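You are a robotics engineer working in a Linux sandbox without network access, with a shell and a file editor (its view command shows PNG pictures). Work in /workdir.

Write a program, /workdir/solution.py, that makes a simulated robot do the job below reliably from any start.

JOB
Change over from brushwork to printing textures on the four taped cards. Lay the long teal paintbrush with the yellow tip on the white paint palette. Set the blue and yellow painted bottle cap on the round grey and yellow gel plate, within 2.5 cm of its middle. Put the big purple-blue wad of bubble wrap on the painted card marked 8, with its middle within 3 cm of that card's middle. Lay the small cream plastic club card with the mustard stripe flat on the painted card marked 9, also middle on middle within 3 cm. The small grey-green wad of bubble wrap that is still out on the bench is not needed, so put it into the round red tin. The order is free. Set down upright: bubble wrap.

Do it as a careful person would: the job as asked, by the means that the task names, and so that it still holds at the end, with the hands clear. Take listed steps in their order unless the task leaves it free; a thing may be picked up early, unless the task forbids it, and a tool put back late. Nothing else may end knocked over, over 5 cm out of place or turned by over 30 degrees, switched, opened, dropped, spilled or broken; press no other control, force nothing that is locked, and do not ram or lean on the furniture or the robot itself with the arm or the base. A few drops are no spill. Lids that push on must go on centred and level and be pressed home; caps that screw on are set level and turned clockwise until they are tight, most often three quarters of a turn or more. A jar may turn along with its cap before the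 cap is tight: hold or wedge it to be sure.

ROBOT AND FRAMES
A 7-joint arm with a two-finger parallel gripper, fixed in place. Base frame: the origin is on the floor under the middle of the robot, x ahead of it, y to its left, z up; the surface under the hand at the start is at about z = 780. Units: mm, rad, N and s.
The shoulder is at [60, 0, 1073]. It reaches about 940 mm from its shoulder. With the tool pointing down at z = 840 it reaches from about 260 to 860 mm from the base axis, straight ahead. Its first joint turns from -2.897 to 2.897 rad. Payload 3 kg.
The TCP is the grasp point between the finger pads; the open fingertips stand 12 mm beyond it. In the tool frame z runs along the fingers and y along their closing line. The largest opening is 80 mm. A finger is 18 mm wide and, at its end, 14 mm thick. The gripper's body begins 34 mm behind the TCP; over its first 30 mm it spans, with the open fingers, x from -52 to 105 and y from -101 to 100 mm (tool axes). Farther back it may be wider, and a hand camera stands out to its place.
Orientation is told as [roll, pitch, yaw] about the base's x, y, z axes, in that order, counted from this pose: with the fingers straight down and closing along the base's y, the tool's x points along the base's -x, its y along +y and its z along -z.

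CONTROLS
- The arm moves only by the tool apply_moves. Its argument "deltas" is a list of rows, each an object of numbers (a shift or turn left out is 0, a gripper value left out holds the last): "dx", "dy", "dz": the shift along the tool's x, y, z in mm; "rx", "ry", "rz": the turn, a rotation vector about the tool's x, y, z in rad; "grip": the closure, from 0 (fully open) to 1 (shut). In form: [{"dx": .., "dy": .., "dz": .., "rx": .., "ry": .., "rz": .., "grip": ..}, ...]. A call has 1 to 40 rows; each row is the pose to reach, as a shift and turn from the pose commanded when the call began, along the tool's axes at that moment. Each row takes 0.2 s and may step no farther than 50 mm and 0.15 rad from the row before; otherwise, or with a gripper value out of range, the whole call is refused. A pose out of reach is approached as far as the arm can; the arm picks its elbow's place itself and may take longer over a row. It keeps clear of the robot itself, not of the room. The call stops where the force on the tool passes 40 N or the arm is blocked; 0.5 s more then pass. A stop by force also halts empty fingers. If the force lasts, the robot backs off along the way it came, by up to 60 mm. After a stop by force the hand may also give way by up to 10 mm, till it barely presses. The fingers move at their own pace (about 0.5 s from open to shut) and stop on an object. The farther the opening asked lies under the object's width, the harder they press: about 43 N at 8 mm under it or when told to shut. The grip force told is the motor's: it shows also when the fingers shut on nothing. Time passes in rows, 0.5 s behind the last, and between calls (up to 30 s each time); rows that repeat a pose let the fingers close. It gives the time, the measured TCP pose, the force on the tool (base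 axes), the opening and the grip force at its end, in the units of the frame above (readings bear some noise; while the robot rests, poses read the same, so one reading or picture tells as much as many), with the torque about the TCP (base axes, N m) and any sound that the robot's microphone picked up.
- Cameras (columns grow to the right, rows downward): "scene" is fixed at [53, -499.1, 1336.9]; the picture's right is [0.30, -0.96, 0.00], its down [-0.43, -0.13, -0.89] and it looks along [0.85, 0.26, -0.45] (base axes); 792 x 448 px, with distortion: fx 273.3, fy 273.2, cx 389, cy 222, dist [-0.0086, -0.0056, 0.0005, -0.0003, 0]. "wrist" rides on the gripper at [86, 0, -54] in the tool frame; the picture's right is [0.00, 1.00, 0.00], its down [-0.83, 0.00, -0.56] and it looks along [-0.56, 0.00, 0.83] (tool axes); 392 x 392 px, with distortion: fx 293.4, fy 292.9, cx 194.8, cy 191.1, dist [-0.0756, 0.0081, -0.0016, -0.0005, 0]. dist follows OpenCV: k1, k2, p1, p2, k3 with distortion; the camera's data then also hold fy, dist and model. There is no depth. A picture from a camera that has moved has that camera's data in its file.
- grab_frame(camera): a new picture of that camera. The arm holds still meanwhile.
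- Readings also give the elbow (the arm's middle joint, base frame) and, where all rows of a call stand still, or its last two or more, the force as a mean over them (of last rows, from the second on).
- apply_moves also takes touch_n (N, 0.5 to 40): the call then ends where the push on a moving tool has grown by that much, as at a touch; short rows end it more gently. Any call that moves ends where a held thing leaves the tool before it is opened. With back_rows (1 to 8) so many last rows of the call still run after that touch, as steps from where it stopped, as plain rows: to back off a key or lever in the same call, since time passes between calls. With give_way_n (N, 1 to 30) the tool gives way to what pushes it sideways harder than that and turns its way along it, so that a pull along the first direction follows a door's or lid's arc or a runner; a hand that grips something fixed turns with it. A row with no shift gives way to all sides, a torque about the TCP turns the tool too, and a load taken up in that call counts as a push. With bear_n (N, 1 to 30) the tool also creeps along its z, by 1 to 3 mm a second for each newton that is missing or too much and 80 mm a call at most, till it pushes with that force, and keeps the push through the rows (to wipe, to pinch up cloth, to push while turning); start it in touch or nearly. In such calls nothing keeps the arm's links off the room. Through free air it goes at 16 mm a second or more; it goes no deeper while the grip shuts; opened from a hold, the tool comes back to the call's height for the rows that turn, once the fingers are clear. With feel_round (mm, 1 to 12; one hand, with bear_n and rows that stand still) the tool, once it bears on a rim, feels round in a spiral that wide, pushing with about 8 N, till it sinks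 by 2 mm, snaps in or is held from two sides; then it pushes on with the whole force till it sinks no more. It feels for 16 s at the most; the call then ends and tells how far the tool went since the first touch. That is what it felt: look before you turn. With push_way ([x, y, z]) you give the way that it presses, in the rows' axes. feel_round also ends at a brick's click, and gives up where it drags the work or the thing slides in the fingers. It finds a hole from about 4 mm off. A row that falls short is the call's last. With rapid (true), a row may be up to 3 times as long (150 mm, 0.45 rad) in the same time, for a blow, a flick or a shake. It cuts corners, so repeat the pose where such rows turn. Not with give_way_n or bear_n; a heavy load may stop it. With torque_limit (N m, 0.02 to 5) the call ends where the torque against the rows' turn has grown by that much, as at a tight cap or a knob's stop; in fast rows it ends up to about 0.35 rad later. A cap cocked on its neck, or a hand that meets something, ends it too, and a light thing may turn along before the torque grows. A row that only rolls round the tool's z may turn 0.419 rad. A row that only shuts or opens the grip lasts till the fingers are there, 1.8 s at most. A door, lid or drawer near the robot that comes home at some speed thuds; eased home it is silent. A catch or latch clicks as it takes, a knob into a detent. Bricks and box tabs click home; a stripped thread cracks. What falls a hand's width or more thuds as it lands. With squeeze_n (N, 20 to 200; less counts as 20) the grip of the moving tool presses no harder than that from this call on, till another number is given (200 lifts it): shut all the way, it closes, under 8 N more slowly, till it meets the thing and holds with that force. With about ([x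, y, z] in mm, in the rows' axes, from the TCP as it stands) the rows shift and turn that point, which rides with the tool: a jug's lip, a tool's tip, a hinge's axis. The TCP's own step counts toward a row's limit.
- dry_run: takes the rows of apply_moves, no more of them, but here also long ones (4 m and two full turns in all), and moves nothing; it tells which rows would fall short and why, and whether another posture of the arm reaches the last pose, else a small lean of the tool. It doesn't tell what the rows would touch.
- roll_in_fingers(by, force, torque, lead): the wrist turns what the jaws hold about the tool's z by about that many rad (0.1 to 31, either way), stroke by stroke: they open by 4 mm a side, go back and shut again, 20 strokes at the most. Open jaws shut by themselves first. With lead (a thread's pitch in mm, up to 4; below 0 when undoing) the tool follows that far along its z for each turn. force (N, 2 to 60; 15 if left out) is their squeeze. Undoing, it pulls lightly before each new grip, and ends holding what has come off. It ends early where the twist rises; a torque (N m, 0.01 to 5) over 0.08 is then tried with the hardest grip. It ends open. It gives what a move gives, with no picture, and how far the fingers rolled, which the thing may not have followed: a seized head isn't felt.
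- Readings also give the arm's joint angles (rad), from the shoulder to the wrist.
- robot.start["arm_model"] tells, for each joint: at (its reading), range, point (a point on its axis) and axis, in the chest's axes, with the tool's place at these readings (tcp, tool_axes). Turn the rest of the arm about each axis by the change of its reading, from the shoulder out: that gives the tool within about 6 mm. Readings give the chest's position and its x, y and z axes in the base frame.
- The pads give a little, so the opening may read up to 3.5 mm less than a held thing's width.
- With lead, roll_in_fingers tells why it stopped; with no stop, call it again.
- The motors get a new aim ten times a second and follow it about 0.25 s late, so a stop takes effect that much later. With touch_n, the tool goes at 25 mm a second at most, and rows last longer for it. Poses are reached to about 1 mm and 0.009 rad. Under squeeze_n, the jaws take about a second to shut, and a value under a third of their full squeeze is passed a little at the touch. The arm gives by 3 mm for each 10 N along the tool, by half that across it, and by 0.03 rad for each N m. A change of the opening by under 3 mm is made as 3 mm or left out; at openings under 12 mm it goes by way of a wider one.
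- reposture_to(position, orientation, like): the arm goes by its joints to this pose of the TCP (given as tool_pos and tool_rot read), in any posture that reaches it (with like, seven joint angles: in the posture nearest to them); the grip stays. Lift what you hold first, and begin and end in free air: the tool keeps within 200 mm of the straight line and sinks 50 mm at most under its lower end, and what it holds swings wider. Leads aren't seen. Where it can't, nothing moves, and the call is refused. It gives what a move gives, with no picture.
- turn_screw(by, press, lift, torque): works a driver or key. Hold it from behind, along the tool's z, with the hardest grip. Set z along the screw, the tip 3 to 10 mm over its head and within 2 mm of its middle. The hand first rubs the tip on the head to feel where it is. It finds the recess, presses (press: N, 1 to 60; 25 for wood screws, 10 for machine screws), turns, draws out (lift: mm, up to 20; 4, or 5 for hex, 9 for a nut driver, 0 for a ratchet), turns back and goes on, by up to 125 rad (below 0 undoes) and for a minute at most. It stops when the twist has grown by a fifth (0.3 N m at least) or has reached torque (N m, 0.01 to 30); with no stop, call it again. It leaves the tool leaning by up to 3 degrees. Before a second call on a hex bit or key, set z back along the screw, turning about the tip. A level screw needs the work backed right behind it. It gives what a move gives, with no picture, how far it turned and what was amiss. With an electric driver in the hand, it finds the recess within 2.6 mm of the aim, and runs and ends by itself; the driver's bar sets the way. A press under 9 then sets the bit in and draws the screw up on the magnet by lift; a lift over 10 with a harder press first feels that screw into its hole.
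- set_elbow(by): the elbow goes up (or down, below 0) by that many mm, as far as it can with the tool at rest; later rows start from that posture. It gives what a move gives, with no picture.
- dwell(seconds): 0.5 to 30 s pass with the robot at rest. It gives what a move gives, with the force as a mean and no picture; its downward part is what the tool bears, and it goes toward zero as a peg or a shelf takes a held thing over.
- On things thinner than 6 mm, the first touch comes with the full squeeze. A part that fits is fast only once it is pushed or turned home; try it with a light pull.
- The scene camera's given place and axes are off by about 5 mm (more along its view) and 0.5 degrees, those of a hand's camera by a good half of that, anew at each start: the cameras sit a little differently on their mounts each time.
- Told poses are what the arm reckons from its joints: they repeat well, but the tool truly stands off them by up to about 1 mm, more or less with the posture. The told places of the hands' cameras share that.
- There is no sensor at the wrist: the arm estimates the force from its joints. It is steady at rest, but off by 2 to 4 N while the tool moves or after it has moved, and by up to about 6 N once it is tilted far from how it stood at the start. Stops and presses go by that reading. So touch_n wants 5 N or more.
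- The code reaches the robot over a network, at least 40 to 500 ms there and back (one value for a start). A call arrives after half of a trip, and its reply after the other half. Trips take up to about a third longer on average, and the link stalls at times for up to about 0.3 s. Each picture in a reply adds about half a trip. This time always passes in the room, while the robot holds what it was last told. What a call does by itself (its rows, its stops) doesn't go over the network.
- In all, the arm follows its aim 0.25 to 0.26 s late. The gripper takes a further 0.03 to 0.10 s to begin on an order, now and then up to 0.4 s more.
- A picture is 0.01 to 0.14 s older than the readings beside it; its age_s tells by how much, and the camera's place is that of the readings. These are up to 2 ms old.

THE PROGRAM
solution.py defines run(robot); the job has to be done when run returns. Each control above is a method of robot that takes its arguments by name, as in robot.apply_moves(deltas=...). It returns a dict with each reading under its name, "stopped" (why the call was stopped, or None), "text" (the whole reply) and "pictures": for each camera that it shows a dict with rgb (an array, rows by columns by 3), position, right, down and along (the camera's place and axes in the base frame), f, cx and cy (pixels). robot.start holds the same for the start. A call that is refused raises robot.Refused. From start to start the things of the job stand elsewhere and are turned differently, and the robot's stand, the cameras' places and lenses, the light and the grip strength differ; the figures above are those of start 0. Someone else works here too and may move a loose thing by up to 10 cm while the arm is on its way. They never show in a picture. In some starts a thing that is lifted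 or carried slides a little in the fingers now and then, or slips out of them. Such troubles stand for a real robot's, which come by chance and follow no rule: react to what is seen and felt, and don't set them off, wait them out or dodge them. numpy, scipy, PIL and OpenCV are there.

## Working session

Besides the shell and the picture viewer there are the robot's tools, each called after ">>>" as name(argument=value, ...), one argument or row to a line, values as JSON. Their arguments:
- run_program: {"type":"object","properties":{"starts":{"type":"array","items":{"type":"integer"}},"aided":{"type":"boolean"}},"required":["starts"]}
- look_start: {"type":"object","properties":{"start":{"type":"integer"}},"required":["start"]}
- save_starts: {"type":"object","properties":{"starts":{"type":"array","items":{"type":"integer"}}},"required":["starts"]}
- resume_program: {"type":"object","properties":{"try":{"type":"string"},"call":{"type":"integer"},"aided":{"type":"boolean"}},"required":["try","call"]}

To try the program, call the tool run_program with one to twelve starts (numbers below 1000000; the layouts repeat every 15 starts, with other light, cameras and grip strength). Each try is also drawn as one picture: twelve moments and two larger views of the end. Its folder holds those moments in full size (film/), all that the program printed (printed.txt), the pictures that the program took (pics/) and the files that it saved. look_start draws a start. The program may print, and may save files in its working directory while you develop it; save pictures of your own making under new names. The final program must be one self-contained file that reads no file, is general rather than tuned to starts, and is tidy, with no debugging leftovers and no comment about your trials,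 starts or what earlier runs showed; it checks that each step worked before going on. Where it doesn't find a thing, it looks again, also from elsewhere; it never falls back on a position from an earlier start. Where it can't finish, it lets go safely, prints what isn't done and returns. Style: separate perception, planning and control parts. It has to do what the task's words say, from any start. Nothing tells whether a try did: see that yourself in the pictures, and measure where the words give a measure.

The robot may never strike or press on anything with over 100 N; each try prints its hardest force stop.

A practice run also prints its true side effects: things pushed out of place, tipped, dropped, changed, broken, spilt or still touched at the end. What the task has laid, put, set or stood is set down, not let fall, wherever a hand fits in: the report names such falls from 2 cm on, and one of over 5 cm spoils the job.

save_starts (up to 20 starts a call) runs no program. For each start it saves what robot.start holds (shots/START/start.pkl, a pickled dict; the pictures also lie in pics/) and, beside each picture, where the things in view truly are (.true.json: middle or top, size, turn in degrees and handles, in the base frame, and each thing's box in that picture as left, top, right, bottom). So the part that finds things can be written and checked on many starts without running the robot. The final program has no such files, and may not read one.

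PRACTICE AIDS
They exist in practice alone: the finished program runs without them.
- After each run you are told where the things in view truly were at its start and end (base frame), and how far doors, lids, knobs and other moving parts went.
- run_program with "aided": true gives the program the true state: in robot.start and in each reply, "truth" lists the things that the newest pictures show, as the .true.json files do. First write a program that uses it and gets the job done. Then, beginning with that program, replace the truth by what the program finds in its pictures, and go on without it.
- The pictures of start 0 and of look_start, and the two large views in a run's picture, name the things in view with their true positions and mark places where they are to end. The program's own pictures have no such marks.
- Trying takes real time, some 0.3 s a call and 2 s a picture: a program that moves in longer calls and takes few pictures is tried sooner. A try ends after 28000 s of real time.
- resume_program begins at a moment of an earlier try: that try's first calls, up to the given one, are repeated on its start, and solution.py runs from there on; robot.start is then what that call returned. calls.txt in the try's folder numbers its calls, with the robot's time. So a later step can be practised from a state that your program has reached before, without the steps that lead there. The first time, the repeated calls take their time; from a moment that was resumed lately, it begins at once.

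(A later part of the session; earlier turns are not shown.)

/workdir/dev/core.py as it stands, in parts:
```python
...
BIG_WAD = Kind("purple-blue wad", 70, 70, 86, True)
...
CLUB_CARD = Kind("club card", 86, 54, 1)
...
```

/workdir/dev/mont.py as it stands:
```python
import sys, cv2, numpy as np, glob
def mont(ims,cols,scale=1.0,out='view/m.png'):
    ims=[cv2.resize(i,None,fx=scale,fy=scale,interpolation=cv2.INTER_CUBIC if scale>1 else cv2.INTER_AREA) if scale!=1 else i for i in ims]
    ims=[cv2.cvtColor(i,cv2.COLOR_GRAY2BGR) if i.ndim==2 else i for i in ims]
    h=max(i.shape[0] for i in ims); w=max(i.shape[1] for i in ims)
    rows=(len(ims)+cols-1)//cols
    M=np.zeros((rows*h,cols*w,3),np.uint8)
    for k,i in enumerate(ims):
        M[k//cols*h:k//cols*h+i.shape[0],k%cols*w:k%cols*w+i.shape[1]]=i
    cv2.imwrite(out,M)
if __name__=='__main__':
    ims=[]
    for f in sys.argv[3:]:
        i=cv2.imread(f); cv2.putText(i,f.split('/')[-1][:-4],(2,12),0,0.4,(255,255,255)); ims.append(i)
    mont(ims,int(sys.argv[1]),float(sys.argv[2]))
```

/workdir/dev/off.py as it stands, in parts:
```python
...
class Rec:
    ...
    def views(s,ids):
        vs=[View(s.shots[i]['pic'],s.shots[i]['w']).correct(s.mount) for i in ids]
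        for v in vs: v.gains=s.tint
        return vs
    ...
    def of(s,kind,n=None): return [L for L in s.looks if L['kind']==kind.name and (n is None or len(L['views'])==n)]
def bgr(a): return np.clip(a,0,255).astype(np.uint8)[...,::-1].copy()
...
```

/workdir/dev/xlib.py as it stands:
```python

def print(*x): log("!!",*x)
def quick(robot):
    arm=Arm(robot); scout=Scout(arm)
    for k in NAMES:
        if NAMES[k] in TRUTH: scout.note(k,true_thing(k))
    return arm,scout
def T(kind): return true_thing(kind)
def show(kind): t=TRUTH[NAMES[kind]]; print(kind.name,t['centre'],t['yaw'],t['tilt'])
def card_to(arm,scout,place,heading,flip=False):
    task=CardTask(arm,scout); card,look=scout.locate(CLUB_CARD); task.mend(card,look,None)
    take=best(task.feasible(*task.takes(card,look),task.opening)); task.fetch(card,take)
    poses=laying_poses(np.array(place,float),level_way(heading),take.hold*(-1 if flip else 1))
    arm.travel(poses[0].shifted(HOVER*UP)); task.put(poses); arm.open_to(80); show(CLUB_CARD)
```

>>> run_program(
  starts=[65,66,67],
  aided=true,
)

```text
start 65: the program ran to its end; ended at 691 s after 379 calls; force stops 0; side effects: wrap blue tipped; picture: runs/034_start65/film.png
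truly, at the start (base frame, mm): round paintbrush middle [682.0, 92.0, 787.0], turned 75.0 degrees; paint palette middle [675.0, 246.0, 788.0], turned -89.0 degrees; large painted bottle cap middle [388.0, 75.0, 784.0], turned -82.0 degrees; round gel plate middle [824.0, 265.0, 784.0], turned -90.0 degrees; blue bubble wrap wad middle [428.0, 163.0, 823.0], turned -88.0 degrees; number 8 card top [825.0, 93.0, 782.0], turned -90.0 degrees; green bubble wrap wad middle [338.0, 375.0, 817.0], turned -140.0 degrees; red scrap tin middle [485.0, -193.0, 819.0], turned -166.0 degrees; plastic club card middle [367.0, 139.0, 797.0], turned -83.0 degrees; number 9 card top [728.0, -62.0, 782.0], turned -90.0 degrees; washi tape roll middle [380.0, 150.0, 788.0], turned -90.0 degrees; teal pliers middle [476.0, 71.0, 784.0], turned -109.0 degrees; pliers handle middle [493.0, 86.0, 784.0], turned to 4.3 degrees (shut 0.0, open 40.0); black marker middle [553.0, 302.0, 788.0], turned -137.0 degrees; purple stencil middle [437.0, -219.0, 845.0], turned -149.0 degrees; bottom tape strip middle [688.0, 13.0, 783.0], turned -90.0 degrees
truly, at the end (base frame, mm): round paintbrush middle [682.0, 92.0, 787.0], turned 75.0 degrees; paint palette middle [675.0, 246.0, 788.0], turned -89.0 degrees; large painted bottle cap middle [388.0, 74.0, 784.0], turned -82.0 degrees; round gel plate middle [824.0, 265.0, 784.0], turned -90.0 degrees; blue bubble wrap wad middle [430.0, 167.0, 806.0], turned -118.0 degrees; number 8 card top [825.0, 93.0, 782.0], turned -90.0 degrees; green bubble wrap wad middle [493.0, -168.0, 821.0], turned 145.0 degrees; red scrap tin middle [485.0, -193.0, 819.0], turned -166.0 degrees; plastic club card middle [364.0, 136.0, 797.0], turned -83.0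 degrees; number 9 card top [728.0, -62.0, 782.0], turned -90.0 degrees; pliers handle middle [493.0, 86.0, 784.0], turned to 4.3 degrees (shut 0.0, open 40.0); teal pliers middle [476.0, 71.0, 784.0], turned -109.0 degrees; black marker middle [553.0, 302.0, 788.0], turned -137.0 degrees; washi tape roll middle [381.0, 131.0, 788.0], turned -92.0 degrees; ochre paint tube cap middle [613.0, 360.0, 799.0], turned 118.0 degrees; bottom tape strip middle [688.0, 13.0, 783.0], turned -90.0 degrees
truly, parts that move: pliers handle turns from 0 (shut) to 40 (open) degrees: 4.3 at the start, 4.3 to 4.3 on the way, 4.3 at the end; punch button slides from 0 (shut) to 4 (open) mm: -0 at the start, -0 to -0 on the way, -0 at the end; water mister pump slides from 0 (shut) to 6 (open) mm: -0 at the start, -0 to -0 on the way, -0 at the end

start 66: the program ran to its end; ended at 559 s after 294 calls; force stops 0; side effects: none; picture: runs/034_start66/film.png
truly, at the start (base frame, mm): round paintbrush middle [632.0, 242.0, 787.0], turned 75.0 degrees; paint palette middle [625.0, 396.0, 788.0], turned -89.0 degrees; large painted bottle cap middle [309.0, 536.0, 784.0], turned 149.0 degrees; round gel plate middle [774.0, 415.0, 784.0], turned -90.0 degrees; blue bubble wrap wad middle [440.0, 286.0, 823.0], turned 46.0 degrees; number 8 card top [775.0, 243.0, 782.0], turned -90.0 degrees; green bubble wrap wad middle [346.0, 424.0, 817.0], turned 128.0 degrees; red scrap tin middle [403.0, -83.0, 819.0], turned -54.0 degrees; plastic club card middle [330.0, 287.0, 797.0], turned -90.0 degrees; number 9 card top [678.0, 88.0, 782.0], turned -90.0 degrees; washi tape roll middle [330.0, 300.0, 788.0], turned -90.0 degrees; pliers handle middle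 [437.0, 232.0, 784.0], turned to 4.4 degrees (shut 0.0, open 40.0); teal pliers middle [421.0, 217.0, 784.0], turned -105.0 degrees
truly, at the end (base frame, mm): round paintbrush middle [632.0, 242.0, 787.0], turned 75.0 degrees; paint palette middle [625.0, 396.0, 788.0], turned -89.0 degrees; large painted bottle cap middle [309.0, 536.0, 784.0], turned 149.0 degrees; round gel plate middle [774.0, 415.0, 784.0], turned -90.0 degrees; blue bubble wrap wad middle [777.0, 256.0, 825.0], turned -53.0 degrees; number 8 card top [775.0, 243.0, 782.0], turned -90.0 degrees; green bubble wrap wad middle [377.0, -89.0, 821.0], turned -79.0 degrees; red scrap tin middle [403.0, -83.0, 819.0], turned -54.0 degrees; plastic club card middle [677.0, 90.0, 783.0], turned 90.0 degrees; number 9 card top [678.0, 88.0, 782.0], turned -90.0 degrees; water mister pump middle [786.0, -59.0, 915.0], slid to -0.0 (shut 0.0, open 6.0); water mister middle [786.0, -59.0, 842.0], turned 110.0 degrees; right tape strip middle [740.0, 16.0, 782.0], turned -90.0 degrees; centre tape strip middle [726.0, 162.0, 782.0], turned -90.0 degrees; middle tape strip middle [749.0, 166.0, 782.0], turned -90.0 degrees; painted card sheet middle [721.0, 156.0, 782.0], turned -90.0 degrees
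truly, parts that move: pliers handle turns from 0 (shut) to 40 (open) degrees: 4.4 at the start, 4.4 to 4.4 on the way, 4.4 at the end; punch button slides from 0 (shut) to 4 (open) mm: -0 at the start, -0 to -0 on the way, -0 at the end; water mister pump slides from 0 (shut) to 6 (open) mm: -0 at the start, -0 to -0 on the way, -0 at the end; front art card turns from 0 (shut) to -138 (open) degrees: 0 at the start, 0 to 0 on the way, 0 at the end

start 67: the program ran to its end; ended at 531 s after 308 calls; force stops 0; side effects: key card doesn't lie flat; picture: runs/034_start67/film.png
truly, at the start (base frame, mm): round paintbrush middle [632.0, 242.0, 787.0], turned 75.0 degrees; paint palette middle [625.0, 397.0, 788.0], turned -89.0 degrees; large painted bottle cap middle [364.0, 501.0, 784.0], turned -18.0 degrees; round gel plate middle [774.0, 415.0, 784.0], turned -90.0 degrees; blue bubble wrap wad middle [458.0, 301.0, 823.0], turned -36.0 degrees; number 8 card top [775.0, 243.0, 782.0], turned -90.0 degrees; green bubble wrap wad middle [227.0, 312.0, 817.0], turned -39.0 degrees; red scrap tin middle [298.0, 137.0, 819.0], turned 94.0 degrees; plastic club card middle [330.0, 287.0, 797.0], turned -90.0 degrees; number 9 card top [678.0, 88.0, 782.0], turned -90.0 degrees; water mister pump middle [786.0, -59.0, 915.0], slid to -0.0 (shut 0.0, open 6.0); bottom tape strip middle [638.0, 163.0, 783.0], turned -90.0 degrees; purple stencil middle [280.0, 188.0, 845.0], turned 111.0 degrees; teal pliers middle [421.0, 217.0, 784.0], turned -105.0 degrees; pliers handle middle [437.0, 232.0, 784.0], turned to 4.4 degrees (shut 0.0, open 40.0); water mister middle [786.0, -59.0, 842.0], turned 110.0 degrees
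truly, at the end (base frame, mm): round paintbrush middle [632.0, 242.0, 787.0], turned 75.0 degrees; paint palette middle [625.0, 397.0, 788.0], turned -89.0 degrees; large painted bottle cap middle [364.0, 501.0, 784.0], turned -18.0 degrees; round gel plate middle [774.0, 415.0, 784.0], turned -90.0 degrees; green bubble wrap wad middle [321.0, 136.0, 821.0], turned -120.0 degrees; red scrap tin middle [298.0, 137.0, 819.0], turned 94.0 degrees; plastic club card middle [330.0, 256.0, 794.0], turned -90.0 degrees; pliers handle middle [437.0, 232.0, 784.0], turned to 4.4 degrees (shut 0.0, open 40.0); teal pliers middle [421.0, 217.0, 784.0], turned -105.0 degrees; bottom tape strip middle [638.0, 163.0, 783.0], turned -90.0 degrees; black marker middle [503.0, 452.0, 788.0], turned -137.0 degrees; washi tape roll middle [330.0, 286.0, 788.0], turned -89.0 degrees; purple stencil middle [281.0, 188.0, 845.0], turned 110.0 degrees; centre tape strip middle [726.0, 162.0, 782.0], turned -90.0 degrees; left tape strip middle [739.0, 320.0, 782.0], turned -90.0 degrees; painted card sheet middle [721.0, 156.0, 782.0], turned -90.0 degrees
truly, parts that move: water mister pump slides from 0 (shut) to 6 (open) mm: -0 at the start, -0 to -0 on the way, -0 at the end; pliers handle turns from 0 (shut) to 40 (open) degrees: 4.4 at the start, 4.4 to 4.4 on the way, 4.4 at the end; punch button slides from 0 (shut) to 4 (open) mm: -0 at the start, -0 to -0 on the way, -0 at the end; front art card turns from 0 (shut) to -138 (open) degrees: 0 at the start, 0 to 0 on the way, 0 at the end
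```

```bash
cd /workdir; for s in 65 66 67; do echo "### $s"; grep -E "^(!!|==)|plan|options|support|find (purple|grey|club).* 5 " runs/034_start$s/log.txt | cut -c1-135; done
```

```text
### 65
  find grey-green wad 5 m2.09 r0.04 [339.8 374.6 781.1] 0  true [338. 375. 780.] -140 err 1.8 t5.9
!! grey-green wad [331.0, 360.0, 795.0] 109.0 91
== grey-green wad cpu 72
  find grey-green wad 5 m2.31 r0.15 [332.6 358.6 781.1] 22 TOPPLED true [331. 360. 771.] 109 err 2.2 t4.2
  options 3 42
  plan [346. 364. 799.] [-0. 49. 22.] safety 1.00 cost 0.29
  plan [333. 359. 833.] [  0. -40.  80.] safety 1.00 cost 0.00
  find grey-green wad 5 m2.07 r0.03 [333.8 361.7 781.1] 0  true [332. 361. 780.] -123 err 2.0 t5.6
  options 165 167
  plan [334. 362. 833.] [0. 0. 0.] safety 1.00 cost 0.00
  plan [ 493. -169.  837.] [   0.    0. -100.] safety 0.38 cost 0.06
  find grey-green wad 5 m1.17 r0.26 [ 494.2 -168.2  781.1] 0  true [ 493. -168.  784.] 145 err 1.3 t3.0
!! wad: None
!! grey-green wad [493.0, -168.0, 821.0] 145.0 0
  find purple-blue wad 5 m1.88 r0.03 [427.5 161.6 781.1] 0  true [428. 163. 780.] -88 err 1.5 t6.0
!! purple-blue wad [430.0, 167.0, 806.0] -118.0 105
== purple-blue wad cpu 126
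  find purple-blue wad 5 m2.13 r0.28 [433.2 163.7 781.1] -100 TOPPLED true [430. 167. 759.] -118 err 4.6 t7.2
  options 3 40
  plan [432. 154. 806.] [   0.   54. -100.] safety 0.19 cost 0.12
  plan [826.  93. 834.] [  0. -40.  20.] safety 1.00 cost 0.00
!! purple-blue wad: the fingers came down on it
== purple-blue wad cpu 153
  find purple-blue wad 5 m2.13 r0.25 [433.6 163.9 781.1] -100 TOPPLED true [430. 167. 759.] -118 err 4.8 t7.6
  options 3 40
  plan [432. 154. 806.] [   0.   54. -100.] safety 0.26 cost 0.52
  plan [826.  93. 834.] [  0. -40.  20.] safety 1.00 cost 0.00
!! purple-blue wad: the fingers came down on it
== purple-blue wad cpu 179
  find purple-blue wad 5 m2.12 r0.29 [433.6 164.1 781.1] -100 TOPPLED true [430. 167. 759.] -118 err 4.7 t7.3
  options 3 40
  plan [432. 154. 806.] [   0.   54. -100.] safety 0.26 cost 0.92
  plan [826.  92. 834.] [  0. -40.  20.] safety 1.00 cost 0.00
!! purple-blue wad: the fingers came down on it
!! wad: the fingers came down on it
!! purple-blue wad [430.0, 167.0, 806.0] -118.0 105
!! club card [364.0, 136.0, 797.0] -83.0 0
== club card cpu 207
  find club card 5 m2.40 r-2.22 [365.2 134.7 794.9] -83  true [364. 136. 796.] -83 err 1.7 t2.3
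  support 6.0
  options 1 32
  plan [370.  93. 804.] [28.  0.  7.] safety 0.07 cost 0.00
  plan [731. -43. 844.] [ 40.   0. 170.] safety 1.00 cost 0.10
!! club card: the lower finger did not come down on the bench
== club card cpu 226
  find club card 5 m2.38 r-2.37 [365.6 135.5 794.7] -83  true [364. 136. 796.] -83 err 1.7 t1.9
  support 6.0
  options 1 34
  plan [371.  94. 804.] [28.  0.  7.] safety 0.07 cost 0.40
  plan [729. -80. 844.] [40.  0.  0.] safety 1.00 cost 0.00
!! club card: the lower finger did not come down on the bench
== club card cpu 247
  find club card 5 m2.34 r0.00 [366.  135.4 793.7] -83  true [364. 136. 796.] -83 err 2.1 t2.3
  support 6.0
  options 0 36
!! club card: there is no room for the hand
!! card: there is no room for the hand
!! club card [364.0, 136.0, 797.0] -83.0 0
### 66
  find grey-green wad 5 m1.96 r0.70 [346.4 425.4 781.5] 0  true [346. 424. 780.] 128 err 1.4 t4.4
!! grey-green wad [332.0, 407.0, 796.0] -177.0 89
== grey-green wad cpu 70
  find grey-green wad 5 m2.21 r0.61 [331.5 407.9 781.5] 86 TOPPLED true [332. 407. 771.] -177 err 1.1 t4.6
  options 3 40
  plan [333. 423. 800.] [ 0. 49. 86.] safety 0.95 cost 0.29
  plan [331. 408. 834.] [   0.  -40. -140.] safety 1.00 cost 0.00
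  find grey-green wad 5 m2.01 r0.67 [331.8 410.4 781.5] 0  true [332. 408. 780.] -62 err 2.4 t5.5
  options 163 74
  plan [332. 410. 834.] [0. 0. 0.] safety 1.00 cost 0.00
  plan [379. -89. 838.] [ 0.  0. 10.] safety 0.09 cost 0.21
  find grey-green wad 5 m1.35 r0.24 [376.4 -86.8 781.5] 0  true [377. -89. 784.] -79 err 2.2 t4.2
!! wad: None
!! grey-green wad [377.0, -89.0, 821.0] -79.0 0
  find purple-blue wad 5 m1.97 r0.29 [439.7 287.1 781.5] 0  true [440. 286. 780.] 46 err 1.1 t6.8
!! purple-blue wad [431.0, 286.0, 807.0] 76.0 109
== purple-blue wad cpu 127
  find purple-blue wad 5 m1.79 r0.28 [427.2 285.5 781.5] -76 TOPPLED true [431. 286. 754.] 76 err 3.8 t6.3
  options 3 12
  plan [430. 276. 807.] [ -0.  54. -76.] safety 1.00 cost 0.12
  plan [776. 245. 835.] [ -0. -40. -70.] safety 0.84 cost 0.00
  find purple-blue wad 5 m1.73 r0.14 [777.1 257.8 781.5] 0  true [777. 256. 782.] -53 err 1.8 t2.3
!! wad: None
!! purple-blue wad [777.0, 256.0, 825.0] -53.0 0
!! club card [330.0, 270.0, 797.0] -90.0 0
== club card cpu 157
  find club card 5 m2.22 r-1.96 [330.7 272.2 796.8] -89  true [330. 270. 796.] -90 err 2.3 t2.2
  support -8.0
  options 3 48
  plan [330. 314. 805.] [  28.    0. -179.] safety 1.00 cost 0.00
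  plan [678.  72. 844.] [40.  0.  0.] safety 1.00 cost 0.00
  find club card 5 m2.36 r-13.13 [676.9  90.9 781.8] 90  true [677.  90. 782.] 90 err 0.9 t2.3
!! card: None
!! club card [677.0, 90.0, 783.0] 90.0 1
### 67
  find grey-green wad 5 m1.91 r0.05 [227.9 312.7 780.4] 0  true [227. 312. 780.] -39 err 1.2 t5.7
!! grey-green wad [227.0, 295.0, 799.0] -168.0 94
== grey-green wad cpu 73
  find grey-green wad 5 m1.82 r0.10 [229.4 295.4 780.4] 95 TOPPLED true [227. 295. 773.] -168 err 2.5 t5.5
  options 3 18
  plan [228. 310. 798.] [ 0. 49. 95.] safety 1.00 cost 0.29
  plan [229. 295. 832.] [   0.  -40. -130.] safety 1.00 cost 0.00
  find grey-green wad 5 m1.91 r0.06 [231.2 299.9 780.4] 0  true [231. 299. 780.] -50 err 0.9 t5.2
  options 115 26
  plan [231. 300. 832.] [ 0.  8. 60.] safety 0.98 cost 0.07
  plan [324. 137. 836.] [  0.   8. -10.] safety 0.16 cost 0.07
  find grey-green wad 5 m1.62 r0.58 [322.3 138.  780.4] 0  true [321. 136. 784.] -120 err 2.4 t4.1
!! wad: None
!! grey-green wad [321.0, 136.0, 821.0] -120.0 0
  find purple-blue wad 5 m2.05 r0.55 [459.3 301.3 780.4] 0  true [458. 301. 780.] -36 err 1.4 t6.9
!! purple-blue wad [449.0, 299.0, 804.0] 56.0 119
== purple-blue wad cpu 132
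  find purple-blue wad 5 m2.10 r0.27 [451.4 303.5 780.4] 155 TOPPLED true [449. 299. 742.] 56 err 5.1 t3.7
  options 3 43
  plan [442. 308. 805.] [  0.  54. 155.] safety 0.56 cost 0.12
  plan [776. 244. 833.] [  0. -40.  20.] safety 1.00 cost 0.00
  find purple-blue wad 5 m1.69 r0.13 [766.4 233.5 780.4] 0  true [766. 233. 782.] -58 err 0.7 t2.5
!! wad: None
!! purple-blue wad [766.0, 233.0, 825.0] -58.0 0
!! club card [330.0, 256.0, 794.0] -90.0 18
== club card cpu 158
  find club card 5 m1.66 r-0.25 [332.2 257.  791.7] -90  true [330. 256. 780.] -90 err 2.4 t2.0
!! club card: there is no room for the hand
== club card cpu 176
  find club card 5 m1.63 r-0.47 [331.2 257.1 791.9] -90  true [330. 256. 780.] -90 err 1.6 t2.2
!! club card: there is no room for the hand
== club card cpu 193
  find club card 5 m1.68 r-0.49 [331.6 256.7 789.1] -90  true [330. 256. 780.] -90 err 1.8 t2.4
!! club card: there is no room for the hand
!! card: there is no room for the hand
!! club card [330.0, 256.0, 794.0] -90.0 18
```

```bash
cd /workdir && awk '/== purple/{c++} c==1' runs/034_start65/log.txt | cut -c1-150 | tail -12; awk '/== club/{c++} c==1' runs/034_start65/log.txt | cut -c1-150 | tail -9; python3 - <<'E'
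exec(open('/workdir/dev/off.py').read())
R=Rec('runs/034_start65'); L=[L for L in R.of(BIG_WAD,5) if L['thing'][2]][0]; L1=R.of(BIG_WAD,1)[0]
a=R.views(L['views'])[0].raw; b=R.views(L1['views'])[0].raw
c=R.views(R.of(CLUB_CARD,5)[0]['views'])[0].raw
cv2.imwrite('view/m.png',bgr(np.hstack([a,b,c])))
E
```

```text
== purple-blue wad cpu 126
  find card marked 8 5 m2.33 r0.54 [825.7  92.8 781.1] -90  true [825.  93. 782.] -90 err 0.7 t3.6
  find purple-blue wad 5 m2.13 r0.28 [433.2 163.7 781.1] -100 TOPPLED true [430. 167. 759.] -118 err 4.6 t7.2
  options 3 40
  plan [432. 154. 806.] [   0.   54. -100.] safety 0.19 cost 0.12
  plan [826.  93. 834.] [  0. -40.  20.] safety 1.00 cost 0.00
200 apply [431.3, 154.9, 890.2] [-0.    0.95 -1.75] F [-0.2, 1.3, -1.0] w 79.4 0.1   
  find purple-blue wad 1 m2.12 r0.00 [432.7 163.8 781.1] -97 TOPPLED true [430. 167. 759.] -118 err 4.2 t2.1
202 apply [430.9, 154.8, 890.5] [-0.    0.94 -1.75] F [-0.3, 1.4, -1.2] w 79.4 0.2   
203 apply [432.3, 153.6, 811.3] [-0.01  0.94 -1.75] F [-0.9, 0.2, -0.3] w 79.4 0.0 {'touch_n': 6} stopped in row 17: the force on the tool changed by 
204 apply [432.3, 153.6, 811.4] [-0.    0.94 -1.75] F [-0.6, 0.2, -0.9] w 79.4 0.0   
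!! purple-blue wad: the fingers came down on it
  plan [370.  93. 804.] [28.  0.  7.] safety 0.07 cost 0.00
  plan [731. -43. 844.] [ 40.   0. 170.] safety 1.00 cost 0.10
316 apply [369.9, 92.6, 889.0] [0.49 0.   0.12] F [-0.8, 1.1, -0.1] w 80.0 0.1   
  find club card 1 m1.66 r-6.29 [365.4 135.7 794.9] -83  true [364. 136. 796.] -83 err 1.5 t0.6
318 apply [370.0, 92.6, 889.3] [ 0.49 -0.    0.12] F [-0.8, 1.2, -0.1] w 24.0 0.0   
319 apply [370.1, 92.8, 812.3] [0.48 0.   0.12] F [-0.7, 1.4, 2.1] w 23.8 0.0 {'touch_n': 7}  
320 apply [370.2, 92.5, 812.2] [0.48 0.   0.12] F [0.3, 0.7, 0.6] w 23.8 0.1 {'touch_n': 5} stopped in row 4: the force on the tool changed by as much
321 apply [370.2, 92.6, 812.2] [0.48 0.   0.12] F [0.1, 0.6, 0.6] w 23.8 0.1   
!! club card: the lower finger did not come down on the bench
```

View /workdir/view/m.png

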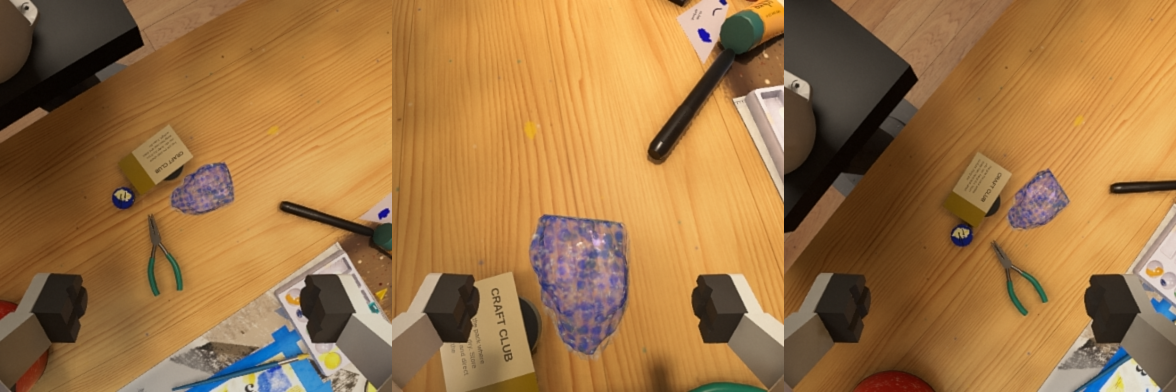

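```bash
cd /workdir; ls; wc -l src/*.py; cat build.sh; cat dev/x.sh
```

```text
build.sh
dev
pics
runs
shots
solution.py
src
start0
view
  148 src/a_head.py
  219 src/b_views.py
   69 src/c_bench.py
  315 src/c_find.py
  113 src/c_wads.py
  342 src/d_plan.py
  124 src/e_arm.py
  544 src/f_job.py
 1874 total
#!/bin/bash
# build.sh final | stub | dev [watch height]
cd /workdir; cat src/[a-f]_*.py > dev/core.py
if [ "$1" = final ]; then cp dev/core.py solution.py
else (cat dev/core.py; echo "STUB=$([ "$1" = stub ] && echo True || echo False); WATCH=${2:-0}"; cat dev/aid.py) > solution.py; fi
python3 -c "import solution"
#!/bin/bash
cd /workdir; ./build.sh dev 0; echo "$2" >> solution.py; cat dev/xlib.py dev/$1.py >> solution.py; python3 -c "import solution"
```

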